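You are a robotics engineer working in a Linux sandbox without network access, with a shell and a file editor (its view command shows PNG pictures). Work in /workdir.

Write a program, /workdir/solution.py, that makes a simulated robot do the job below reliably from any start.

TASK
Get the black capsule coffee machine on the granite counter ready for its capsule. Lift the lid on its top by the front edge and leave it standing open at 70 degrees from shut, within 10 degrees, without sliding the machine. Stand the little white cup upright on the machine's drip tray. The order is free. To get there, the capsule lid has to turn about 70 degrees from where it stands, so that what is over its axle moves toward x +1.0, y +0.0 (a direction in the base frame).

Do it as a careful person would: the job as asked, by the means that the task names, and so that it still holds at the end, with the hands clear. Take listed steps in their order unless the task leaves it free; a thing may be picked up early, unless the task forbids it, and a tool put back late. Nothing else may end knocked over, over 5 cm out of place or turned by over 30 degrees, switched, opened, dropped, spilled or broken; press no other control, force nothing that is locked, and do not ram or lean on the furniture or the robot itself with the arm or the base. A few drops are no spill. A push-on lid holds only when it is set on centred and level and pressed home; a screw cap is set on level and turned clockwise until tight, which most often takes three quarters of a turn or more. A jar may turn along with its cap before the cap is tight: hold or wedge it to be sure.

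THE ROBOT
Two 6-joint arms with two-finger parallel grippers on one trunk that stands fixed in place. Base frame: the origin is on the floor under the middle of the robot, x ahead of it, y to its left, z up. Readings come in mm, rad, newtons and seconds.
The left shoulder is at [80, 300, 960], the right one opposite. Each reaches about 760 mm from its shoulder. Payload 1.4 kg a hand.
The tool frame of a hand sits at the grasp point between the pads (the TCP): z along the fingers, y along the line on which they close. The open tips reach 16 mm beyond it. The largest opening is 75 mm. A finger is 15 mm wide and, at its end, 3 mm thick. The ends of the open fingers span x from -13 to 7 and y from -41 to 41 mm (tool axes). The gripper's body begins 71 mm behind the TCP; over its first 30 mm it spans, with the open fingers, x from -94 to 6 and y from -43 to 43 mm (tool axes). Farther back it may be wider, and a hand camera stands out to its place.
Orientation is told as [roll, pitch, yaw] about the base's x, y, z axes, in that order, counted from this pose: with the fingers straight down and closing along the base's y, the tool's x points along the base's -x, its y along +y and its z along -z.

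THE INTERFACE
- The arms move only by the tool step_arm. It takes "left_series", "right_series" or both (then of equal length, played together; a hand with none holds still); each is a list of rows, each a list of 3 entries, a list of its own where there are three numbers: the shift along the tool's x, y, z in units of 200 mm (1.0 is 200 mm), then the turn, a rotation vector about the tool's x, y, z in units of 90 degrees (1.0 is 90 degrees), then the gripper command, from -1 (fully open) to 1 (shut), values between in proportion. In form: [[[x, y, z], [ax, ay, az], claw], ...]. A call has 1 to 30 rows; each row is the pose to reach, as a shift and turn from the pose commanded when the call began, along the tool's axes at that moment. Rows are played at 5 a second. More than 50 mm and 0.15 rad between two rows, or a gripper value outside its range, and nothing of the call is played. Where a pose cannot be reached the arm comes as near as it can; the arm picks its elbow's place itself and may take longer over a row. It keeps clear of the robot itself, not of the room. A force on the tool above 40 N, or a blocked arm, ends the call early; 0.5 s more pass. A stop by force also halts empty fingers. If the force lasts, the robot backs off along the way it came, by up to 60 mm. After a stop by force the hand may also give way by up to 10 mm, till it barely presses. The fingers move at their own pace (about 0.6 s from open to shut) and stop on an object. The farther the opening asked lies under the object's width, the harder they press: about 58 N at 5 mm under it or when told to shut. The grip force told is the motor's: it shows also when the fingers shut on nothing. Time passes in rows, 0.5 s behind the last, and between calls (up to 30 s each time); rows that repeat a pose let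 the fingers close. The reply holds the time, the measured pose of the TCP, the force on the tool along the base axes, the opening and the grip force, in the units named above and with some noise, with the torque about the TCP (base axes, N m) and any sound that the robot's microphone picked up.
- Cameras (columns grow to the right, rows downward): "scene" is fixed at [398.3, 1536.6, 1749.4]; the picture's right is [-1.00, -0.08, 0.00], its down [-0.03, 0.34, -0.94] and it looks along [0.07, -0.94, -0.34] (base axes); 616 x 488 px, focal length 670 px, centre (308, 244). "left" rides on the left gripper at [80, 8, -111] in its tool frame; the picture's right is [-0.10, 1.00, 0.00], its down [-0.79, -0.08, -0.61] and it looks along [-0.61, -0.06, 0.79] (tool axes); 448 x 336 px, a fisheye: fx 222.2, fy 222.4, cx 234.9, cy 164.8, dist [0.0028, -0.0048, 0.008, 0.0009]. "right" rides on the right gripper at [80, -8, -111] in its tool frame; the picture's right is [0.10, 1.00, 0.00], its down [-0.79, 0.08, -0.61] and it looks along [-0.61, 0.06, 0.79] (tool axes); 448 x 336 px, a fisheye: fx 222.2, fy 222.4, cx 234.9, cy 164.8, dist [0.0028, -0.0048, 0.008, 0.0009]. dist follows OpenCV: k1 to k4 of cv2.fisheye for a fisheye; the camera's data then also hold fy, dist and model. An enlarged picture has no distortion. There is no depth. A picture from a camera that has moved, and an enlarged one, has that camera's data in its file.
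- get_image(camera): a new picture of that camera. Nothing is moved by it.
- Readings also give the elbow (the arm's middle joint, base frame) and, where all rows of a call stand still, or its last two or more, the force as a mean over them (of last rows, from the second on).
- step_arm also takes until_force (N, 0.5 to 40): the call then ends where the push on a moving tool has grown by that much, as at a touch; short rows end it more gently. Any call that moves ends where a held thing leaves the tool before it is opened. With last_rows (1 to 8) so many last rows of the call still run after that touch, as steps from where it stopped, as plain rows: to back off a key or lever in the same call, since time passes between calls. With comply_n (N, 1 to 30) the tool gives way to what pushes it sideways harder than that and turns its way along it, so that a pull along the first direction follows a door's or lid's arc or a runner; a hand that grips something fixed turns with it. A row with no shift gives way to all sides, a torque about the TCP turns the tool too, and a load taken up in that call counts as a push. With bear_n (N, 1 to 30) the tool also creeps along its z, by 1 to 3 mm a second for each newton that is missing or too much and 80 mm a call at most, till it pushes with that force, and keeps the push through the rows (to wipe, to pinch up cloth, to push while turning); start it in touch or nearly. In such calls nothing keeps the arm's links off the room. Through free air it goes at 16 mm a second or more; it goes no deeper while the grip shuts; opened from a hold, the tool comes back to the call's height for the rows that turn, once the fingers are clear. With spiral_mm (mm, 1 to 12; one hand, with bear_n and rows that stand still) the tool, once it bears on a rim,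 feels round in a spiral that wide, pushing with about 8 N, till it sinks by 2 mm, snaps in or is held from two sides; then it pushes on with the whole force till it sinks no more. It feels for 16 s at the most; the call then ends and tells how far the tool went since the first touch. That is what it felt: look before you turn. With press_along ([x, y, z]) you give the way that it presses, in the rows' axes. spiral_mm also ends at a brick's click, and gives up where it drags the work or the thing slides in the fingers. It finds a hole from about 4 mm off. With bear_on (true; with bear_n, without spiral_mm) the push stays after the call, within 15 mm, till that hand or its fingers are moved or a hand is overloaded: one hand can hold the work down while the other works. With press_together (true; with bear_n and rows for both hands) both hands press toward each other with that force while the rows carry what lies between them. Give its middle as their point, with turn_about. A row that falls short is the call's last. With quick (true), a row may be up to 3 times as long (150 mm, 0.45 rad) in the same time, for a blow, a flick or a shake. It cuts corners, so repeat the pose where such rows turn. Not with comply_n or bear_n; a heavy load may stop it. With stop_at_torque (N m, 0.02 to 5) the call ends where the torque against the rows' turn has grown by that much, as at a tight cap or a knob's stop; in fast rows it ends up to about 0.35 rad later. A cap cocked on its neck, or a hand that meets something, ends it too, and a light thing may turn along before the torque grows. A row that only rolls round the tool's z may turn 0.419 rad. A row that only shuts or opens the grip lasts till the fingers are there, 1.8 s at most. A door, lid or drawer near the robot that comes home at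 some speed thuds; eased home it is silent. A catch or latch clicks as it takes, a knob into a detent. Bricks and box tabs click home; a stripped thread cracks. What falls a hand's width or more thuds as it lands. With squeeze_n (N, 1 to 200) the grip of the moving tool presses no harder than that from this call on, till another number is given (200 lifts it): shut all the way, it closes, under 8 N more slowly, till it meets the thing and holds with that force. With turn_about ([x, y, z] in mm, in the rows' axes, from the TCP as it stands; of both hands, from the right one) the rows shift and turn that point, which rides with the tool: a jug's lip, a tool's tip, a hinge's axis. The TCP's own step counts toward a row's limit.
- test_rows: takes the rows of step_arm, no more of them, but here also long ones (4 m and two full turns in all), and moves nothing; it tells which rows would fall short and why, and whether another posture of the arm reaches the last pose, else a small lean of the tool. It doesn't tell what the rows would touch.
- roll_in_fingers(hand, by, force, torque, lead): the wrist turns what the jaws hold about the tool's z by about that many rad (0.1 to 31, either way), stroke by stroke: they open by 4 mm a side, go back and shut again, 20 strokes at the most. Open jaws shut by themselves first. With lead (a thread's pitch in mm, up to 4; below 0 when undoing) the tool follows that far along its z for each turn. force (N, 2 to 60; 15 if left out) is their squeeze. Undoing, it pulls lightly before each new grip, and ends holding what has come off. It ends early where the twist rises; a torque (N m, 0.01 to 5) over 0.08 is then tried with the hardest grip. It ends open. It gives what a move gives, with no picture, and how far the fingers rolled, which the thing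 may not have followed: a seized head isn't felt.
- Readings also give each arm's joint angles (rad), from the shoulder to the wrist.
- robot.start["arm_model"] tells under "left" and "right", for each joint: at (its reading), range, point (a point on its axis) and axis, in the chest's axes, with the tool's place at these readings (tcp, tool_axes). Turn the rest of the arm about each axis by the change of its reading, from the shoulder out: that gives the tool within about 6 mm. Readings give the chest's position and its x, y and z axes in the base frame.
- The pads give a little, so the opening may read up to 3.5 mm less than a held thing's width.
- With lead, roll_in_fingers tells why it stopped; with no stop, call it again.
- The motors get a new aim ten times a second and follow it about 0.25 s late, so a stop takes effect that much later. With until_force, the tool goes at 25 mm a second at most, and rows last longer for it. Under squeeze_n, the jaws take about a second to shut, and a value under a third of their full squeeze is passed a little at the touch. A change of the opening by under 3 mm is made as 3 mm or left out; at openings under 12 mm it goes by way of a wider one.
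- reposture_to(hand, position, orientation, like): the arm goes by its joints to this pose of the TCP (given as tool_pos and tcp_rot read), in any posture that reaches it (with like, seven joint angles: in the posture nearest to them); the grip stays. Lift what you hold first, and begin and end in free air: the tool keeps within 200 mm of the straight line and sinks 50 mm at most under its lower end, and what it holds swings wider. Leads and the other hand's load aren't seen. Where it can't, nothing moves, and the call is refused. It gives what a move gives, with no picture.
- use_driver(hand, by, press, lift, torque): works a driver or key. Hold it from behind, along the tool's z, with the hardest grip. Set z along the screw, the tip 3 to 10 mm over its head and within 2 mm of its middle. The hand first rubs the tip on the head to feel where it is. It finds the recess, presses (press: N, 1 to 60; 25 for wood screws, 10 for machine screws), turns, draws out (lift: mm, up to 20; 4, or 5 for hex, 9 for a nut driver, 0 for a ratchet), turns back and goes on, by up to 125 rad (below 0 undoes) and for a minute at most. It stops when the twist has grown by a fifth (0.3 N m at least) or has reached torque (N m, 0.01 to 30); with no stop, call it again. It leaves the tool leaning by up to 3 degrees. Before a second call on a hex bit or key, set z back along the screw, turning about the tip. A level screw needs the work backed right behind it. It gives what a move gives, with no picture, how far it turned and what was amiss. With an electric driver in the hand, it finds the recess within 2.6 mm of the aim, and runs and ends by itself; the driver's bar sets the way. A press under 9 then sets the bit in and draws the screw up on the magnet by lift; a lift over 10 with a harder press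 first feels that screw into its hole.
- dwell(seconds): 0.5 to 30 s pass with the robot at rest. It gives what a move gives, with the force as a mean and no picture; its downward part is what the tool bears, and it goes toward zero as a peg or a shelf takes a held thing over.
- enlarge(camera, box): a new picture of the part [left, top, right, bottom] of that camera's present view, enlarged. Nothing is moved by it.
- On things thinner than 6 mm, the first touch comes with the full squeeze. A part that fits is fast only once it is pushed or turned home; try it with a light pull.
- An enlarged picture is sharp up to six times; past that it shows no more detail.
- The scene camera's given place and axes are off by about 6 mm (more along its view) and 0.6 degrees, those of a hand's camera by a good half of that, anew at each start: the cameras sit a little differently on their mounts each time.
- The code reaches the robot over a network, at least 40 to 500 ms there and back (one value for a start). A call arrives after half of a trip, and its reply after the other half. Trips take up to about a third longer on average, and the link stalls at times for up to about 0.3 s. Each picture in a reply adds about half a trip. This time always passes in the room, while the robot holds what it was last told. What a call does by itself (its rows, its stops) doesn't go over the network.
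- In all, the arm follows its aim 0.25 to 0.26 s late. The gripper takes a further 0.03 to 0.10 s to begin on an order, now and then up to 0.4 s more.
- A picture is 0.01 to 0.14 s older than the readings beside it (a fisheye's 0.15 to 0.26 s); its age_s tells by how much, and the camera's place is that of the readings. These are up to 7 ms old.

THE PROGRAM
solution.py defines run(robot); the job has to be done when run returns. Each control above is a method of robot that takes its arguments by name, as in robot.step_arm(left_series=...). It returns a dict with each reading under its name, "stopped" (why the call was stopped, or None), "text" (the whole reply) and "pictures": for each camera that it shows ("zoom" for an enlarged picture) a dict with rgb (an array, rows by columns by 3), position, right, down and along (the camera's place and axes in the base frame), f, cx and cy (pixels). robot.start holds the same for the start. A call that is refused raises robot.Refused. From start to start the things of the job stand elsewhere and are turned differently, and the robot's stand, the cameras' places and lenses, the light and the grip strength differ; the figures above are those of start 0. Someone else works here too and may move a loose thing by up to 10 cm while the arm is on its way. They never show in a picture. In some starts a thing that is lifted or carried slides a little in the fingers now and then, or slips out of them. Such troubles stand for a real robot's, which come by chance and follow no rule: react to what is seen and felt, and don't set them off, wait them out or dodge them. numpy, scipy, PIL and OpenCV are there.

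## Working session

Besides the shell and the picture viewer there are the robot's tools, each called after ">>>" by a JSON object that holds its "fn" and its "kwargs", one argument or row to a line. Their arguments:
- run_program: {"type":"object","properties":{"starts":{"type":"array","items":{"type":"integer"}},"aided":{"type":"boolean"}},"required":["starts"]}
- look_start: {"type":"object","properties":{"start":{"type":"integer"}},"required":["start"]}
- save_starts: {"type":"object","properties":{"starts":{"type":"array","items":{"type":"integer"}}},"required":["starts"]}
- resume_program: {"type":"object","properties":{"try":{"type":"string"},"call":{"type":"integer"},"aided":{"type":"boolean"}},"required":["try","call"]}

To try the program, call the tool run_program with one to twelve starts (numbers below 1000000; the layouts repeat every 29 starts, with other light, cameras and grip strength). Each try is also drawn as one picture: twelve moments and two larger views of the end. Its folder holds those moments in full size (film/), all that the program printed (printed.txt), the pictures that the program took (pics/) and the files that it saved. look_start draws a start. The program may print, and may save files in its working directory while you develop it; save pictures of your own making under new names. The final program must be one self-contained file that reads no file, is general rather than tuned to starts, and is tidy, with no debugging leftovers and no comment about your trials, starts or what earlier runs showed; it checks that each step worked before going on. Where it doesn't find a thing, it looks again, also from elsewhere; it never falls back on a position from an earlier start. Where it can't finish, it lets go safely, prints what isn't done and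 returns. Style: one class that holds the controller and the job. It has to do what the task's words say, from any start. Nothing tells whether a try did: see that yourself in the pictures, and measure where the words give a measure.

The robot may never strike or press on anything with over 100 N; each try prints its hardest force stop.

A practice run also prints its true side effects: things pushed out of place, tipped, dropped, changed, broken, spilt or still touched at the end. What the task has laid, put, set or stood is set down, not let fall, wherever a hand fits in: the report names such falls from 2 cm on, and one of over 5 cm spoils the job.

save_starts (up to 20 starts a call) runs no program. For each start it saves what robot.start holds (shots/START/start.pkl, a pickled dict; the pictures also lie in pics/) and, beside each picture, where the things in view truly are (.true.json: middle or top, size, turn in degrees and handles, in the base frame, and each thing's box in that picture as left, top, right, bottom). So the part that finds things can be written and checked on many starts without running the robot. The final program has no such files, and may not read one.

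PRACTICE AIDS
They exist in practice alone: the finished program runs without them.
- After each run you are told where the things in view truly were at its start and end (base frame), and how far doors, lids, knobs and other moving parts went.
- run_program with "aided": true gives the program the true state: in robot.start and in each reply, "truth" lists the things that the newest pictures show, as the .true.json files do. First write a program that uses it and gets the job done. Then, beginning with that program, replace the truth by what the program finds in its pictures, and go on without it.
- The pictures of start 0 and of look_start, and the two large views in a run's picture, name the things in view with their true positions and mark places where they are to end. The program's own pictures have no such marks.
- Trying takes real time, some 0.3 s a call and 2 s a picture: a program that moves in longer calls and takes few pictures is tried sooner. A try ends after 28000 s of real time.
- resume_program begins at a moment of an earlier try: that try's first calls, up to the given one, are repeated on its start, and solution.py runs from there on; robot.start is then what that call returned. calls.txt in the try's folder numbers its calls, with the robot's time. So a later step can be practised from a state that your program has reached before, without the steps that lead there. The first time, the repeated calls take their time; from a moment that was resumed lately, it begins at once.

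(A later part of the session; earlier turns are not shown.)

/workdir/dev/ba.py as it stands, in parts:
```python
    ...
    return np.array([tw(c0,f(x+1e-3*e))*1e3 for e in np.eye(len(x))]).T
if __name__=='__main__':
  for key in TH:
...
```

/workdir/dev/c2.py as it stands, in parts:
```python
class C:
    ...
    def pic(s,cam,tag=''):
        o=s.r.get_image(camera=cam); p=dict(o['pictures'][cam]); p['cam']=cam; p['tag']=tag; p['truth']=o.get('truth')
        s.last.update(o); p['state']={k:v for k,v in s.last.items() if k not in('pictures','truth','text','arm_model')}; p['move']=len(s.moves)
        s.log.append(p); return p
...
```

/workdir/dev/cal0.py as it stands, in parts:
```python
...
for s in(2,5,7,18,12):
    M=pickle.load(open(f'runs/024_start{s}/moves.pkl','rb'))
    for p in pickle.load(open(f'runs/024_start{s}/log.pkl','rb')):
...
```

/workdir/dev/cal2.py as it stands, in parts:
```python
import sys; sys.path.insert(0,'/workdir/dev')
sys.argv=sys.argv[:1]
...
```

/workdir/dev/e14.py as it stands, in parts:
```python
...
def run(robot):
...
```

View /workdir/v/m2.png

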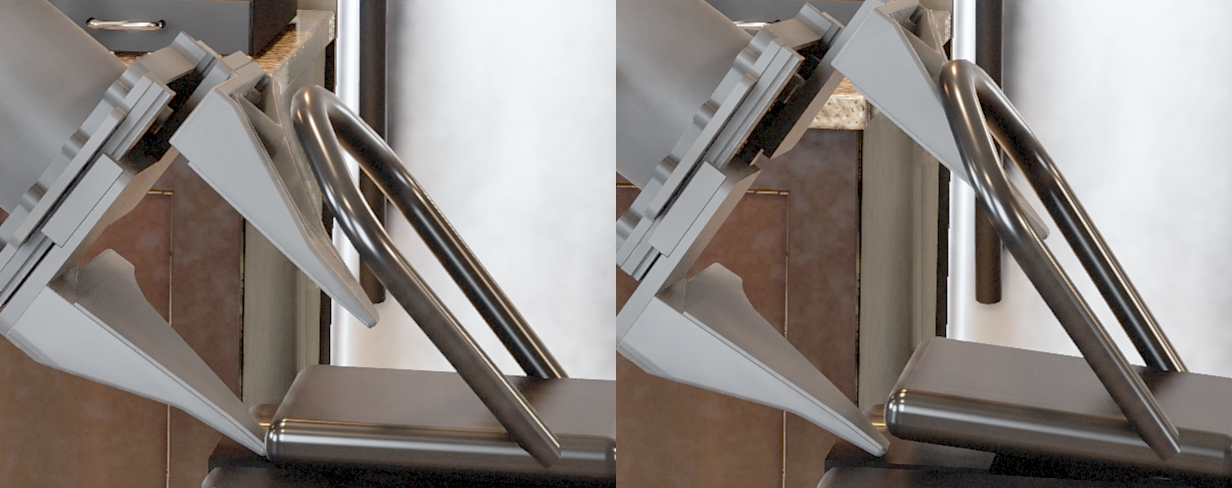

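```bash
cd /workdir; mkdir -p src; cat > src/a_geometry.py <<'E'
"""Open the capsule lid of the coffee machine and stand the cup on its drip tray.

The arms' readings are some degrees off, so every hand picture serves twice: fitting
known outlines to it locates the things and calibrates the arm that took it.
Lengths are in mm, angles in radians (degrees where said); poses are 4x4 matrices.
"""
import itertools

import cv2
import numpy as np
from scipy.ndimage import map_coordinates
from scipy.spatial.transform import Rotation

DEG = np.pi / 180

# The robot. Joints: swing, shoulder, elbow, wrist pitch, wrist yaw, wrist roll.
SIDE = {'left': 1, 'right': -1}
UPPER_ARM, FOREARM, WRIST_LINK, FOREARM_BEND = 264.0, 252.2, 74.0, 13.7 * DEG
WRIST_TO_TCP = np.array([44.2, 0.0, 166.2])
JOINT_LOW = np.array([-140, -88, 20, -88, -88, -118]) * DEG
JOINT_HIGH = np.array([140, 118, 175, 88, 88, 118]) * DEG
FRICTION = np.array([0.22, 0.5, 0.5, 0.45, 0.3, 0.3]) * DEG
BACKLASH = np.array([0.14, 0.06, 0.03, 0.09, 0.08, 0.14]) * DEG
STIFFNESS = np.array([110, 130, 90, 17.5, 17.5, 17.5]) * 1000
DOWN = np.diag([-1.0, 1.0, -1.0])
OPEN = 75.0

# The workplace.
COUNTER_TOP, COUNTER_EDGE = 915.0, 450.0

# The machine, from the foot of its tray's front edge: x to the back, z up.
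# A block is (front, back, half width, bottom, top, radius of its edges).
BODY_BLOCKS = [(0, 323, 56.3, 0, 17, 3.7), (105.7, 227, 60, 0, 170.5, 11.3),
               (36.4, 155, 49.7, 135.5, 170.5, 8.2), (36.4, 227, 55.8, 169.5, 205, 6.2)]
TANK_BLOCK = (227, 323, 50, 0, 180, 10)
PLATE_BLOCK = (55.5, 160, 39.7, 207, 221.5, 5.1)
LOOP = np.array([[137.3, 36.2, 213], [81.9, 44.9, 277.6], [66.4, 21.1, 299.3], [59, 0, 307]])
LOOP_RADIUS = 5.1
HINGE = np.array([157.0, 0.0, 212.0])
TRAY_MIDDLE, TRAY_TOP = 52.0, 17.0

# The cup.
CUP_RIM, CUP_FOOT, CUP_HEIGHT, HANDLE_REACH = 33.0, 28.5, 58.0, 58.0

# What is estimated, and where it stands in the state vector. An arm has joint offsets,
# a shift of its base, a shift of its tool and a shift and turn of its camera's mount.
STATE = {'left': slice(0, 18), 'right': slice(18, 36), 'machine': slice(36, 40),
         'lid': slice(40, 41), 'cup': slice(41, 43), 'view': slice(43, 50)}
ARM_SPREAD = np.r_[np.array([0.5, 0.5, 0.5, 3, 2.5, 3]) * DEG, [3.0] * 3, [1.5] * 3,
                   [3.5] * 3, [0.3 * DEG] * 3]
VIEW_SPREAD = np.r_[[0.7] * 3, [0.12 * DEG] * 3, 0.25]


def pose(position=(0, 0, 0), turn=np.eye(3)):
    result = np.eye(4)
    result[:3, :3], result[:3, 3] = turn, position
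    return result


def apply(transform, points):
    return np.asarray(points, float) @ transform[:3, :3].T + transform[:3, 3]


def inverse(transform):
    return pose(-transform[:3, 3] @ transform[:3, :3], transform[:3, :3].T)


def rotation(vector):
    return cv2.Rodrigues(np.asarray(vector, float))[0]


def rotation_vector(matrix):
    return Rotation.from_matrix(matrix).as_rotvec()


def about_y(angle):
    c, s = np.cos(angle), np.sin(angle)
    return np.array([[c, 0, s], [0, 1, 0], [-s, 0, c]])


def about_z(angle):
    c, s = np.cos(angle), np.sin(angle)
    return np.array([[c, -s, 0], [s, c, 0], [0, 0, 1]])


def unit(vectors):
    return vectors / np.linalg.norm(vectors, axis=-1, keepdims=True)


def heading(angle):
    return np.stack([np.cos(angle), np.sin(angle), np.zeros_like(angle)], -1)


def wrap(angle):
    return (angle + np.pi) % (2 * np.pi) - np.pi


def aim(azimuth, pitch, roll=0):
    """Tool orientation, in degrees: the fingers' bearing, their dip and the roll about them."""
    return about_z(azimuth * DEG) @ about_y((pitch - 90) * DEG) @ DOWN @ about_z(roll * DEG)


def blend(start, end, share):
    turn = rotation_vector(start[:3, :3].T @ end[:3, :3])
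    return pose(start[:3, 3] + share * (end[:3, 3] - start[:3, 3]), start[:3, :3] @ rotation(share * turn))


def gap(start, end):
    """Distance and angle between two poses."""
    cosine = (np.trace(start[:3, :3].T @ end[:3, :3]) - 1) / 2
    return np.linalg.norm(end[:3, 3] - start[:3, 3]), np.arccos(np.clip(cosine, -1, 1))


def tool_pose(hand, joints):
    upper = np.pi / 2 - joints[1]
    slopes = np.array([upper, upper - joints[2] + FOREARM_BEND, upper - joints[2] - joints[3]])
    links = np.array([UPPER_ARM, FOREARM, WRIST_LINK])
    wrist = heading(joints[0]) * (20 + links @ np.cos(slopes))
    wrist += [60, 300 * SIDE[hand], 960 + links @ np.sin(slopes)]
    turn = about_z(joints[0]) @ about_y(-slopes[2]) @ about_z(joints[4])
    turn = turn @ about_y(-np.pi / 2) @ DOWN @ about_z(joints[5])
    return pose(wrist + turn @ WRIST_TO_TCP, turn)


def joint_angles(hand, tool):
    """Inverse of tool_pose, elbow up; out of reach the elbow comes out straight."""
    wrist = apply(tool, -WRIST_TO_TCP) - [60, 300 * SIDE[hand], 960]
    swing = np.arctan2(wrist[1], wrist[0])
    turn = about_z(-swing) @ tool[:3, :3]
    yaw, slope = np.arcsin(np.clip(turn[1, 2], -1, 1)), np.arctan2(turn[2, 2], turn[0, 2])
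    out = np.hypot(wrist[0], wrist[1]) - 20 - WRIST_LINK * np.cos(slope)
    up = wrist[2] - WRIST_LINK * np.sin(slope)
    span, excess = np.hypot(out, up), UPPER_ARM ** 2 - FOREARM ** 2
    upper = np.arctan2(up, out) + np.arccos(np.clip((span + excess / span) / (2 * UPPER_ARM), -1, 1))
    fore = np.arctan2(up, out) - np.arccos(np.clip((span - excess / span) / (2 * FOREARM), -1, 1))
    roll = (about_y(-slope) @ about_z(yaw) @ about_y(-np.pi / 2) @ DOWN).T @ turn
    return np.array([swing, np.pi / 2 - upper, upper - fore + FOREARM_BEND,
                     fore - slope - FOREARM_BEND, yaw, np.arctan2(roll[1, 0], roll[0, 0])])


def joint_margin(joints):
    return np.minimum(joints - JOINT_LOW, JOINT_HIGH - joints).min()


def block(front, back, half_width, bottom, top, radius):
    """A solid is a box (pose, half sizes) grown by a radius."""
    half = np.array([(back - front) / 2, half_width, (top - bottom) / 2])
    return pose([(front + back) / 2, 0, (top + bottom) / 2]), half - radius, radius


def rod(start, end, radius):
    along = unit(end - start)
    across = unit(np.cross(along, [1, 0, 0.3]))
    half = np.array([np.linalg.norm(end - start) / 2, 0, 0])
    return pose((start + end) / 2, np.c_[along, across, np.cross(along, across)]), half, radius


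BODY = [block(*sizes) for sizes in BODY_BLOCKS]
LID = [block(*PLATE_BLOCK)] + [rod(a * [1, side, 1], b * [1, side, 1], LOOP_RADIUS)
                               for side in (1, -1) for a, b in zip(LOOP, LOOP[1:])]


def lid_pose(angle):
    return pose(HINGE, about_y(angle)) @ pose(-HINGE)


def moved(transform, solids):
    return [(transform @ place, half, radius) for place, half, radius in solids]


def distance(solids, points):
    outside = [(np.abs((points - place[:3, 3]) @ place[:3, :3]) - half, radius) for place, half, radius in solids]
    return np.min([np.linalg.norm(np.maximum(part, 0), axis=-1) - radius for part, radius in outside], 0)


def hand_parts(width):
    """Corners of the two fingers and of the gripper's body, in the tool frame."""
    profile = [(7, 16, 3), (-13, 16, 3), (7, -12, 6), (-33, -12, 6), (7, -35, 15), (-58, -34, 15),
               (7, -58, 24), (-93, -45, 20), (-93, -70, 20)]
    fingers = [np.array([[x, side * (width / 2 + y), z] for x, z, thick in profile for y in (0, thick)])
               for side in (1, -1)]
    return fingers + [np.array(list(itertools.product((-100, -46, 8), (-50, 0, 50), (-65, -120))), float)]


def hand_points(hand, width):
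    camera = np.array(list(itertools.product((45, 73, 99), (-13, 13), (-131, -105)))) + [0, 8 * SIDE[hand], 0]
    return np.vstack(hand_parts(width) + [camera])
E
cat > src/b_vision.py <<'E'


def project(picture, points):
    """Pixels of points given in the frame of a fisheye camera."""
    x, y, z = np.moveaxis(points, -1, 0)
    radius = np.hypot(x, y) + 1e-9
    angle = np.arctan2(radius, z)
    scale = angle * np.polyval(np.r_[picture['dist'][::-1], 1], angle ** 2) / radius
    return np.stack([picture['cx'] + picture['f'] * scale * x, picture['cy'] + picture['fy'] * scale * y], -1)


def sample(image, pixels, order=1):
    return map_coordinates(image, [pixels[..., 1] - 0.5, pixels[..., 0] - 0.5], order=order, mode='nearest')


def fill_hull(mask, pixels):
    cv2.fillConvexPoly(mask, cv2.convexHull(np.clip(pixels, -2000, 2000).astype(np.int32)), 1)


def blind_mask(picture, tool_to_camera, parts):
    """Pixels that show the given parts of the hand or lie outside the lens's circle."""
    rows, columns = np.indices(picture['rgb'].shape[:2])
    mask = (np.hypot(columns - picture['cx'], rows - picture['cy']) > 1.045 * picture['f']).astype(np.uint8)
    for corners in parts:
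        edges = np.linspace(corners[:, None], corners[None], 5).reshape(-1, 3)
        fill_hull(mask, project(picture, apply(tool_to_camera, edges)))
    mask = cv2.dilate(mask, np.ones((9, 9), np.uint8))
    mask[[0, 1, 2, -3, -2, -1]] = mask[:, [0, 1, 2, -3, -2, -1]] = 1
    return mask


def solid_outline(solids, everything, eye):
    """Points where the solids stand out against the room, and their outward directions."""
    points, normals = [], []
    for place, half, radius in solids:
        local_eye = apply(inverse(place), eye)
        for axis, first, second, side in itertools.product(range(3), (1, -1), (1, -1), (1, -1)):
            across = [(axis + 1) % 3, (axis + 2) % 3]
            corner = half[across] * [first, second]
            sight = local_eye[across] - corner
            lean = min(1.0, radius / np.linalg.norm(sight))
            normal = lean * unit(sight) + side * np.sqrt(1 - lean ** 2) * unit(sight)[::-1] * [-1, 1]
            if half[axis] < 1 or min(normal * [first, second]) < 0:
                continue
            count = max(2, int(half[axis] / 2.5))
            line, outward = np.zeros((2, count, 3))
            line[:, axis] = half[axis] * ((2 * np.arange(count) + 1) / count - 1)
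            line[:, across], outward[:, across] = corner + radius * normal, normal
            points.append(apply(place, line))
            normals.append(outward @ place[:3, :3].T)
    points, normals = np.vstack(points), np.vstack(normals)
    rays = unit(points + 3 * normals - eye)
    travelled, nearest = np.zeros(len(rays)), np.full(len(rays), np.inf)
    for _ in range(45):
        free = distance(everything, eye + rays * travelled[:, None])
        nearest = np.minimum(nearest, free)
        travelled += np.clip(free, 4, 200)
    return points[nearest > 1], normals[nearest > 1]


def cup_outline(eye):
    """Outline of the cup's body for eyes (..., 3) given from the middle of its foot."""
    eye = eye[..., None, :]
    bearing = np.arctan2(eye[..., 1], eye[..., 0])
    half = np.arccos(np.minimum(1, CUP_RIM / np.hypot(eye[..., 0], eye[..., 1])))
    sweep, rise = np.linspace(-0.92, 0.92, 15), np.tile(np.linspace(0.12, 0.9, 9), 2)
    rim = np.where(eye[..., 2] > CUP_HEIGHT, np.pi + sweep * (np.pi - half), sweep * half)
    angles = bearing + np.concatenate([rim, sweep * half, np.repeat([1, -1], 9) * half], -1)
    height = np.r_[np.full(15, 0.99), np.full(15, 0.02), rise][:, None]
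    points = heading(angles) * (CUP_FOOT + height * (CUP_RIM - CUP_FOOT)) + height * [0, 0, CUP_HEIGHT]
    tangents = heading(angles + np.pi / 2)
    tangents[..., 30:, :] = [0, 0, 1]
    normals = unit(np.cross(tangents, points - eye))
    return points, normals * np.sign((normals * (points - [0, 0, CUP_HEIGHT / 2])).sum(-1))[..., None]


def finger_outline(width):
    """Outline of the open fingers as their camera sees it, in the tool frame."""
    points, normals = [], []
    for side in (1, -1):
        for z in np.arange(-52, 9, 3.0):
            back = np.interp(z, FINGER_Z, FINGER_BACK)
            points.append([7, side * (width / 2 + back), z])
            normals.append([0, side, 0.3])
        for z in np.arange(-20, 13, 3.0):
            points.append([np.interp(z, [-34, -14, 16], [-58, -35, -10]), side * (width / 2 + FINGER_PAD), z])
            normals.append([0, -side, 0])
    return np.array(points), unit(np.array(normals))


FINGER_Z = [-54, -48, -40, -30, -20, -12, -6, 0, 6, 12]
FINGER_BACK = [22.1, 19.8, 16.4, 12.2, 8.2, 5.6, 4.5, 3.5, 2.4, 1.3]
FINGER_PAD = 0.0


def shades(rgb, thing):
    """Two pictures in which the thing is darker than its ground.

    The first, for the place of an edge, is linear; in the second a step of one is a full edge.
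    """
    if thing == 'cup':
        blue = cv2.GaussianBlur(rgb[:, :, 2].astype(np.float32), (0, 0), 0.7)
        return -blue, -np.log(blue + 25) / 0.4
    grey = cv2.GaussianBlur(rgb.astype(np.float32).mean(2), (0, 0), 0.7)
    level = np.log(grey + 25)
    return grey, np.minimum(level, np.percentile(level, 70) - (0.15 if thing == 'machine' else 0)) / 0.6


def edge_maps(level):
    """How strongly the level rises in each of twelve directions."""
    level = cv2.GaussianBlur(level, (0, 0), 1.0)
    shifted = [cv2.warpAffine(level, np.c_[np.eye(2), 2 * heading(k * np.pi / 6)[:2]], level.shape[::-1],
                              borderMode=cv2.BORDER_REPLICATE) for k in range(12)]
    return np.array([np.clip(shifted[(k + 6) % 12] - shifted[k], 0, 1) for k in range(12)])


def direction_index(normals):
    return np.round(np.arctan2(normals[..., 1], normals[..., 0]) / (np.pi / 6)).astype(int) % 12


def find_edges(linear, level, pixels, normals, reach):
    """Offset along each normal to the best edge within reach, and that edge's strength."""
    steps = np.arange(-reach, reach + 0.01, 0.25)
    probes = pixels[:, None] + steps[:, None] * normals[:, None]
    rise = sample(level, probes + normals[:, None]) - sample(level, probes - normals[:, None])
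    best = (rise * np.exp(-0.5 * (steps / reach) ** 2)).argmax(1)
    around = steps[best][:, None] + np.arange(-2.5, 2.51, 0.25)
    profile = sample(linear, pixels[:, None] + around[..., None] * normals[:, None])
    weight = np.maximum(np.diff(profile), 0) ** 2 + 1e-9
    return (weight * (around[:, 1:] - 0.125)).sum(1) / weight.sum(1), rise[np.arange(len(best)), best]


def search_outline(picture, maps, blind, points, modes, directions, generator):
    """Mix of the outline's modes of error (each one sigma) that lays it best on the edges."""
    pixels = project(picture, points)
    doubt = np.sqrt(((project(picture, points + modes) - pixels) ** 2).sum((0, 2)).mean())
    widths = [width for width in (6, 5, 4, 3, 2, 2, 1, 1) if width < doubt + 1.5]
    trials = generator.normal(size=(int(np.clip(400 * doubt, 600, 5000)), len(modes))) * 1.3
    for width in widths:
        kernel = np.ones((2 * width - 1,) * 2, np.uint8)
        wide = np.array([cv2.GaussianBlur(cv2.dilate(layer, kernel), (0, 0), 0.6 * width) for layer in maps])
        wide[:, blind > 0] = 0.3
        spots = project(picture, (points + np.tensordot(trials, modes, 1)).astype(np.float32))
        columns, rows = np.moveaxis(np.clip(spots, 0, np.array(blind.shape[::-1]) - 1).astype(int), -1, 0)
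        scores = wide[directions, rows, columns].mean(1) - 0.002 * (trials ** 2).sum(1)
        best = trials[np.argsort(-scores)[:40]]
        parent, plus, minus = best[generator.integers(0, [[20], [40], [40]], (3, 1000))]
        noise = generator.normal(size=parent.shape) * min(0.3, 0.6 * width / doubt)
        trials = np.r_[best, parent + 0.5 * (plus - minus) + noise]
    return best[0], scores.max()
E
cat > src/c_core.py <<'E'


class CoffeeJob:
    """Controller and job."""

    def __init__(self, robot):
        self.robot = robot
        self.readings = dict(robot.start)
        self.generator = np.random.default_rng(0)
        self.command = {hand: self.motor_pose(hand) for hand in SIDE}
        self.home = {hand: self.motors(hand) for hand in SIDE}
        self.slack = {hand: np.zeros(6) for hand in SIDE}
        self.opening = {hand: OPEN for hand in SIDE}
        self.state, self.covariance = np.zeros(50), np.zeros((50, 50))
        for hand in SIDE:
            self.assume(hand, np.zeros(18), ARM_SPREAD)
        self.cup_level = 0.0
        self.handle_votes = np.zeros(72)

    # ---- What is known

    def assume(self, name, value, spread):
        """Forget what was known about one part of the state and start afresh."""
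        part = STATE[name]
        self.state[part] = value
        self.covariance[part, :] = self.covariance[:, part] = 0
        self.covariance[part, part] = np.diag(np.square(spread))

    def frame(self, name, state=None):
        """Pose of the machine, its lid or the cup's foot."""
        state = self.state if state is None else state
        x, y, z, yaw = state[STATE['machine']]
        if name == 'cup':
            return pose([*state[STATE['cup']], z + self.cup_level])
        machine = pose([x, y, z], about_z(yaw))
        return machine @ lid_pose(*state[STATE['lid']]) if name == 'lid' else machine

    def motor_pose(self, hand):
        turn = Rotation.from_euler('xyz', self.readings[hand + '_tcp_rot']).as_matrix()
        return pose(self.readings[hand + '_tool_pos'], turn @ DOWN)

    def motors(self, hand):
        return joint_angles(hand, self.motor_pose(hand))

    def joints(self, hand):
        return self.motors(hand) - self.slack[hand] * BACKLASH

    def base_shift(self, hand, errors):
        """The readings are nearly right at the home pose, whatever the joints' offsets."""
        home = self.home[hand]
        return errors[6:9] + (tool_pose(hand, home) - tool_pose(hand, home + errors[:6]))[:3, 3]

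    def true_pose(self, hand, joints=None, state=None):
        errors = (self.state if state is None else state)[STATE[hand]]
        joints = self.joints(hand) if joints is None else joints
        return pose(self.base_shift(hand, errors)) @ tool_pose(hand, joints + errors[:6]) @ pose(errors[9:12])

    def joints_for(self, hand, tool):
        errors = self.state[STATE[hand]]
        return joint_angles(hand, pose(-self.base_shift(hand, errors)) @ tool @ pose(-errors[9:12])) - errors[:6]

    # ---- Seeing

    def take_picture(self, hand):
        reply = self.robot.get_image(camera=hand)
        picture = dict(reply['pictures'][hand], hand=hand, joints=self.joints(hand))
        camera = pose(picture['position'], np.c_[picture['right'], picture['down'], picture['along']])
        picture['mount'] = inverse(self.motor_pose(hand)) @ camera
        picture['width'] = self.readings[hand + '_width']
        self.assume('view', np.zeros(7), VIEW_SPREAD)
        return picture

    def to_camera(self, picture, name, state):
        """Transform from the frame of a thing, or of the fingers, to the picture's camera."""
        errors, jitter = state[STATE[picture['hand']]], state[STATE['view']]
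        mount = picture['mount'] @ pose(errors[12:15], rotation(errors[15:18]))
        if name == 'fingers':
            return inverse(mount)
        tool = self.true_pose(picture['hand'], picture['joints'], state) @ pose(jitter[:3], rotation(jitter[3:6]))
        return inverse(tool @ mount) @ self.frame(name, state)

    def blind(self, picture, thing):
        parts = hand_parts(picture['width'])[2 if thing == 'fingers' else 0:]
        return blind_mask(picture, self.to_camera(picture, 'fingers', self.state), parts)

    def outline(self, picture, thing, state):
        """A thing's outline in the camera's frame: points, their slopes by the state, pixel normals."""
        def eye(name):
            return inverse(self.to_camera(picture, name, state))[:3, 3]

        if thing == 'machine':
            lid = lid_pose(*state[STATE['lid']])
            pieces = {'machine': solid_outline(BODY, BODY + moved(lid, LID), eye('machine')),
                      'lid': solid_outline(LID, LID + moved(inverse(lid), BODY), eye('lid'))}
        else:
            pieces = {thing: cup_outline(eye('cup')) if thing == 'cup' else finger_outline(picture['width'])}

        def placed(values, outward=0.0):
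            return np.vstack([apply(self.to_camera(picture, name, values), points + outward * normals)
                              for name, (points, normals) in pieces.items()])

        points = placed(state)
        slopes = np.array([placed(state + 1e-5 * step) - points for step in np.eye(len(state))]) / 1e-5
        return points, slopes, unit(project(picture, placed(state, 0.5)) - project(picture, points))

    def search(self, picture, thing, maps, blind):
        """State, within the present doubt, at which the thing's outline meets most edges."""
        points, slopes, normals = self.outline(picture, thing, self.state)
        directions = direction_index(normals)
        spots = np.c_[project(picture, points) // (7 if thing == 'machine' else 2), directions // 2]
        kept = np.unique(spots, axis=0, return_index=True)[1]
        values, vectors = np.linalg.eigh(self.covariance)
        root = vectors * np.sqrt(np.maximum(values, 0))
        mixes = root @ np.linalg.svd(root.T @ slopes.reshape(len(root), -1), full_matrices=False)[0][:, :7]
        modes = np.tensordot(mixes.T, slopes[:, kept], 1)
        mix, score = search_outline(picture, maps, blind, points[kept], modes, directions[kept], self.generator)
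        return self.state + mixes @ mix, score

    def sight(self, picture, thing, guesses=()):
        """Fit a thing's outline to a picture and, if it fits, learn from it.

        Guesses (part of the state, value, spread) are tried in place of what is known.
        Returns the share of the outline that lies on edges, or zero if the fit is rejected.
        """
        linear, level = shades(picture['rgb'], thing)
        maps, blind = edge_maps(level), self.blind(picture, thing)
        before = self.state.copy(), self.covariance.copy()
        found = []
        for guess in guesses or [None]:
            if guess:
                self.assume(*guess)
            found.append((*self.search(picture, thing, maps, blind), self.state.copy(), self.covariance.copy()))
        state, _, prior, covariance = max(found, key=lambda entry: entry[1])
        for reach in (4, 3, 2, 2):
            points, slopes, normals = self.outline(picture, thing, state)
            pixels = project(picture, points)
            seen = sample(blind, pixels, 0) == 0
            if seen.sum() < 0.25 * len(seen):
                self.state, self.covariance = before
                return 0.0
            offsets, strength = find_edges(linear, level, pixels[seen], normals[seen], reach)
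            design = ((project(picture, points + 1e-5 * slopes) - pixels) * normals).sum(-1).T[seen] / 1e-5
            design[:, -1] = 1
            wanted = offsets - EDGE_BIAS[thing] - state[-1] + design @ (state - prior)
            for _ in range(5):
                misses = wanted - design @ (state - prior)
                weight = np.clip(strength - 0.15, 0, 0.6) / (1 + (misses / (0.35 * reach)) ** 2)
                gain = np.eye(len(state)) + covariance @ design.T @ (design * weight[:, None])
                posterior = np.linalg.solve(gain, covariance)
                state = prior + posterior @ design.T @ (weight * wanted)
        share = np.mean((np.abs(misses) < 1.0) & (strength > 0.25))
        self.info = dict(share=share, n=seen.sum(), score=_, pixels=pixels[seen], misses=misses, strength=strength)
        if share < 0.5:
            self.state, self.covariance = before
            return 0.0
        self.state, self.covariance = state, (posterior + posterior.T) / 2
        return share


EDGE_BIAS = {'machine': -0.8, 'fingers': -0.3, 'cup': 0.2}
E
cat > dev/t1.py <<'E'
import sys,pickle,time; sys.path.insert(0,'/workdir/dev')
exec(''.join(open(f'/workdir/src/{n}.py').read() for n in('a_geometry','b_vision','c_core')))
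np.set_printoptions(precision=1,suppress=True,linewidth=220)
class Fake:
    def __init__(s,st): s.start=st
    def get_image(s,camera): return {'pictures':{camera:s.p}}
def replay(run):
    s=int(run.split('start')[1]); F=Fake(pickle.load(open(f'/workdir/shots/{s}/start.pkl','rb'))); J=CoffeeJob(F)
    L=pickle.load(open(f'/workdir/runs/{run}/log.pkl','rb'))
    try: M=pickle.load(open(f'/workdir/runs/{run}/moves.pkl','rb'))
    except: M=[]
    def pic(i):
        p=L[i]; F.p=p; J.readings.update(p['state']); b=np.zeros(6)
        for m in M[:p.get('move',0)]:
            if m['h']==p['cam']: b=np.clip(b+np.degrees(m['q1']-m['q0'])/.3,-1,1)
        J.slack[p['cam']]=b; return J.take_picture(p['cam'])
    return J,L,pic
def tw(a,b): return np.r_[b[:3,3]-a[:3,3],np.degrees(rotation_vector(b[:3,:3]@a[:3,:3].T))]
if __name__=='__main__':
  for s in(2,5,7,18,12):
    J,L,pic=replay(f'024_start{s}'); y0=L[0]['y0']; J.assume('lid',0,[.3*DEG])
    for k,i in enumerate((17,27,22,0,3,4,5,6,2,10,11,12)):
        p=pic(i); t=time.time(); h=p['hand']; b=inverse(J.frame('machine'))@J.true_pose(h)
        r=J.sight(p,'machine',[('machine',[510,y,915,0],[25,25,2,6*DEG]) for y in range(-50,351,50)] if k==0 else ())
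        a=inverse(J.frame('machine'))@J.true_pose(h,None)
        print(s,h[0],i,round(J.info['share'],2),J.info['n'],'mach',J.state[36:39]-[505,y0,915],round(J.state[39]/DEG,1),'innov',tw(b,a) if k else '','view',J.state[43:46],round(J.state[49],2),round(time.time()-t,1))
E
python3 dev/t1.py
```

```text
2 r 17 0.96 186 mach [ 6.1 -8.4  0.2] -1.7 innov  view [ 0. -0.  0.] 0.17 1.9
2 r 27 0.93 245 mach [ 4.2 -8.8  0.4] -2.1 innov [ 4.2 -0.  -1.2 -0.5  0.2  0.7] view [ 0.3  0.2 -0. ] 0.12 0.4
2 r 22 0.87 222 mach [ 3.3 -7.7  0.5] -1.6 innov [-1.  -1.   0.2  0.1 -0.3 -0.2] view [ 0.  0. -0.] -0.03 0.3
2 l 0 0.91 199 mach [-0.1 -6.3  1.1] -1.2 innov [ 6.9 -0.6 -3.4  1.9 -0.2 -0.9] view [0.  0.  0.1] 0.08 0.4
2 l 3 0.68 294 mach [-0.8 -5.8  1. ] -0.9 innov [-0.1 -0.4  2.1 -0.1 -0.4 -0.1] view [ 0.  -0.  -0.1] -0.05 0.4
2 l 4 0.66 298 mach [-2.  -3.7  0.9] -0.4 innov [ 0.6 -1.9 -0.3  0.1  0.  -0.1] view [0.6 0.3 0.2] -0.03 0.4
2 l 5 0.71 275 mach [-2.7 -2.9  0.9] -0.2 innov [ 0.3 -0.8 -0.1  0.   0.  -0. ] view [0.6 0.1 0.2] -0.06 0.3
2 l 6 0.67 301 mach [-2.3 -3.4  0.8] -0.4 innov [ 0.1  0.4  0.2  0.2 -0.   0.1] view [-0.2  0.   0.1] -0.08 0.3
2 l 2 0.59 191 mach [-2.4 -2.6  1. ] -0.4 innov [-0.2 -1.1 -0.4  0.  -0.1 -0. ] view [-0.2 -0.7 -0.3] -0.02 0.3
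2 l 10 0.61 275 mach [-2.1 -2.8  0.9] -0.3 innov [-1.1  0.4  0.1 -0.1 -0.  -0.1] view [ 0.   0.2 -0.4] -0.04 0.3
2 l 11 0.69 297 mach [-1.9 -2.5  0.9] -0.2 innov [-0.6 -0.5  0.3  0.  -0.   0.1] view [-0.4 -0.1 -0.5] 0.08 0.3
2 l 12 0.67 290 mach [-2.1 -2.1  1. ] -0.2 innov [-0.2 -0.3  0.  -0.  -0.1 -0. ] view [-0.4 -0.8 -0.3] 0.03 0.3
5 r 17 0.91 298 mach [ 5.5 -0.8  0.2] 0.0 innov  view [0. 0. 0.] 0.06 1.8
5 r 27 0.9 323 mach [-1.9  0.1  0.3] 1.1 innov [ 2.6  0.1 -1.  -0.4  0.3  0.2] view [0.1 0.1 0. ] -0.03 0.3
5 r 22 0.91 235 mach [-2.2  3.1  0.5] 0.9 innov [ 1.7 -2.2 -1.2 -0.1  0.1 -0.3] view [ 0.6 -0.2  0.2] -0.1 0.3
5 l 0 0.91 204 mach [2.1 0.2 0.4] 0.3 innov [-9.7  2.2  5.7 -1.8 -1.4  2.2] view [ 0.   0.  -0.1] 0.07 0.4
5 l 3 0.67 275 mach [0.2 0.4 0.1] 0.5 innov [ 3.1 -1.   1.6  0.2 -0.  -0.3] view [0.  0.  0.3] -0.05 0.4
5 l 4 0.72 290 mach [0.8 0.6 0.1] 0.5 innov [-0.8 -0.6  0.   0.1 -0.1  0. ] view [-0.1  0.1 -0.3] -0.0 0.3
5 l 5 0.71 291 mach [0.5 0.8 0. ] 0.4 innov [-0.2  0.1  0.4  0.  -0.1  0. ] view [-0.  -0.5 -0.3] -0.03 0.3
5 l 6 0.73 299 mach [-0.2  0.5  0.5] 0.2 innov [ 1.7  0.4 -2.4  0.3 -0.   0.2] view [-0.4  0.4  0. ] 0.01 0.3
5 l 2 0.6 196 mach [-0.2  0.9  0.8] 0.3 innov [-0.  -0.7 -0.8 -0.   0.1  0. ] view [ 0.2 -0.8 -0.1] -0.06 0.3
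5 l 10 0.63 278 mach [-0.1  0.9  0.9] 0.3 innov [-0.7 -0.1 -0.  -0.1 -0.1  0. ] view [ 0.   0.1 -0.4] 0.03 0.3
5 l 11 0.71 326 mach [0.1 1.  0.9] 0.3 innov [-0.2 -0.3 -0.   0.  -0.   0.1] view [ 0.   0.2 -0.4] 0.04 0.3
5 l 12 0.73 281 mach [0.2 1.  1. ] 0.2 innov [ 0.1 -0.1 -0.1 -0.  -0.   0. ] view [0.2 0.1 0.1] 0.07 0.3
7 r 17 0.92 157 mach [ 13.2 -11.1  -0. ] -3.4 innov  view [ 0. -0. -0.] 0.11 1.9
7 r 27 0.89 207 mach [-10.7  -2.7   0.1] 0.5 innov [ 5.3 -5.  -1.6 -1.1  0.6  0.3] view [ 0.2 -0.2  0.1] 0.13 0.3
7 r 22 0.84 223 mach [-6.9  0.3  0.2] 0.1 innov [-2.4 -1.7 -0.4 -0.1  0.  -0.1] view [0.2 0.3 0.1] 0.05 0.3
7 l 0 0.93 203 mach [-5.5 -0.4  0.4] 0.0 innov [-4.2  2.2  6.7  1.8 -3.2 -1.7] view [0. 0. 0.] -0.03 0.4
7 l 3 0.76 269 mach [-5.2 -3.2  0.7] 0.2 innov [-2.6  5.7 -1.2 -0.3 -0.1 -0.4] view [-0.2  0.  -0.1] -0.15 0.4
7 l 4 0.63 291 mach [-5.6 -2.2  0.7] 0.4 innov [ 0.1 -1.2 -0.   0.1 -0.  -0.1] view [0.5 0.3 0.2] -0.22 0.3
7 l 5 0.6 291 mach [-6.1 -1.9  0.7] 0.5 innov [ 0.4 -0.4 -0.1  0.   0.  -0.1] view [0.3 0.1 0.3] -0.16 0.3
7 l 6 0.74 276 mach [-3.8 -2.3  0.6] 0.5 innov [-3.2  0.4  1.6 -0.1 -0.1 -0.1] view [-0.6 -0.2 -0. ] -0.33 0.3
7 l 2 0.57 195 mach [-3.7 -2.3  0.5] 0.5 innov [-0.   0.1  0.4  0.   0.   0. ] view [-0.   0.2 -0.1] -0.2 0.3
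7 l 10 0.58 292 mach [-3.  -1.9  0.3] 0.5 innov [-1.  -0.8  0.9  0.1  0.   0.1] view [-0.5 -0.1 -0.2] -0.06 0.3
7 l 11 0.62 288 mach [-2.7 -1.8  0.3] 0.4 innov [ 0.3 -0.3 -0.1  0.1  0.   0.1] view [ 0.2  0.2 -0.1] 0.11 0.3
7 l 12 0.65 285 mach [-2.4 -1.9  0.4] 0.3 innov [ 0.  -0.2 -0.3 -0.   0.   0. ] view [ 0.3 -0.2  0.3] -0.03 0.3
18 r 17 0.9 229 mach [ 2.7 -1.4  0.3] -0.4 innov  view [ 0. -0.  0.] 0.16 1.9
18 r 27 0.89 293 mach [ 2.2 -0.6  0.3] -0.1 innov [-0.8 -0.6 -0.4 -0.2  0.1  0.1] view [ 0.1 -0.1 -0.1] 0.1 0.3
18 r 22 0.91 232 mach [ 0.7 -0.1  0.6] 0.2 innov [ 0.9  0.1 -0.3 -0.  -0.3 -0.3] view [ 0.3 -0.2  0.3] -0.01 0.3
18 l 0 0.95 191 mach [ 1.3 -1.7  0.7] 0.2 innov [  1.8   2.8 -14.8  -0.5   5.   -2. ] view [ 0.  0. -0.] 0.15 0.4
18 l 3 0.81 285 mach [ 1.6 -2.6  0.5] 0.1 innov [-0.6  1.8 -1.3  0.1  0.5 -0.6] view [-0.  0. -0.] 0.08 0.4
18 l 4 0.73 288 mach [ 0.5 -2.1  0.4] 0.4 innov [ 0.8 -0.3 -0.1  0.1  0.1 -0.3] view [0.4 0.  0.3] 0.01 0.4
18 l 5 0.68 282 mach [ 0.  -2.   0.4] 0.5 innov [ 0.2 -0.1  0.1  0.  -0.  -0.1] view [ 0.2 -0.1  0.2] -0.04 0.3
18 l 6 0.71 294 mach [-2.4 -1.5  1. ] 0.6 innov [ 3.4  0.3 -4.4  0.1  0.2 -0. ] view [-0.9  0.7  0.3] -0.21 0.4
18 l 2 0.79 163 mach [-2.1 -0.6  1. ] 0.6 innov [ 0.1 -1.4  0.5  0.  -0.   0.1] view [-0.6 -0.2 -0.2] -0.05 0.3
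18 l 10 0.69 219 mach [-2.1 -0.5  0.9] 0.6 innov [-0.2 -0.4  0.2  0.   0.   0. ] view [-0.1 -0.1 -0. ] -0.17 0.3
18 l 11 0.67 296 mach [-1.9 -0.4  0.9] 0.5 innov [ 0.5 -0.1  0.1  0.1  0.   0.1] view [0.  0.3 0. ] 0.15 0.3
18 l 12 0.57 260 mach [-1.8 -0.4  1. ] 0.5 innov [ 0.  -0.2 -0.1 -0.  -0.   0. ] view [ 0.1 -0.4  0.2] 0.13 0.3
12 r 17 0.9 284 mach [-2.8  0.8  0.5] 1.1 innov  view [ 0.  -0.   0.1] 0.07 1.8
12 r 27 0.84 316 mach [-1.3 -2.8  0.7] 0.3 innov [ 2.2  3.1 -0.2  0.   0.   0.3] view [ 0.3  0.4 -0.1] 0.01 0.3
12 r 22 0.87 244 mach [-3.6 -1.3  0.8] 0.5 innov [ 1.3 -1.4 -0.3  0.  -0.1 -0.2] view [ 0.2 -0.2  0. ] -0.08 0.3
12 l 0 0.96 207 mach [-1.2 -2.4  0.8] 0.1 innov [ -1.8   2.6 -10.6  -1.9   4.4   5. ] view [ 0. -0. -0.] 0.03 0.4
12 l 3 0.77 261 mach [ 0.2 -3.8  0.7] -0.1 innov [-1.8  4.2 -2.6  0.7  0.5 -0.1] view [-0.1  0.  -0.2] -0.18 0.4
12 l 4 0.73 287 mach [-1.2 -2.5  0.5] 0.4 innov [ 0.5 -0.9  0.2  0.1 -0.  -0.3] view [0.5 0.1 0. ] -0.3 0.3
12 l 5 0.62 281 mach [-1.7 -1.8  0.5] 0.6 innov [ 0.  -0.6 -0.   0.  -0.  -0.1] view [0.5 0.3 0.1] -0.26 0.3
12 l 6 0.63 311 mach [-2.4 -2.   0.9] 0.5 innov [ 1.4  0.9 -2.3  0.3  0.1  0. ] view [-0.8  0.4  0.3] -0.43 0.3
12 l 2 0.57 189 mach [-2.3 -1.6  1. ] 0.5 innov [-0.  -0.8 -0.5 -0.   0.   0. ] view [-0.1 -0.8 -0.1] -0.14 0.3
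12 l 10 0.47 219 mach [-2.3 -1.6  1. ] 0.5 innov [0. 0. 0. 0. 0. 0.] view [0. 0. 0.] 0.0 0.3
12 l 11 0.66 290 mach [-1.9 -1.   1. ] 0.5 innov [-0.9 -1.7  0.5  0.1 -0.1  0.2] view [-0.3 -0.4 -0.5] -0.03 0.3
12 l 12 0.6 236 mach [-1.9 -0.9  1.2] 0.5 innov [ 0.  -0.4 -0.2 -0.  -0.   0. ] view [ 0.  -0.5  0. ] -0.01 0.3
```

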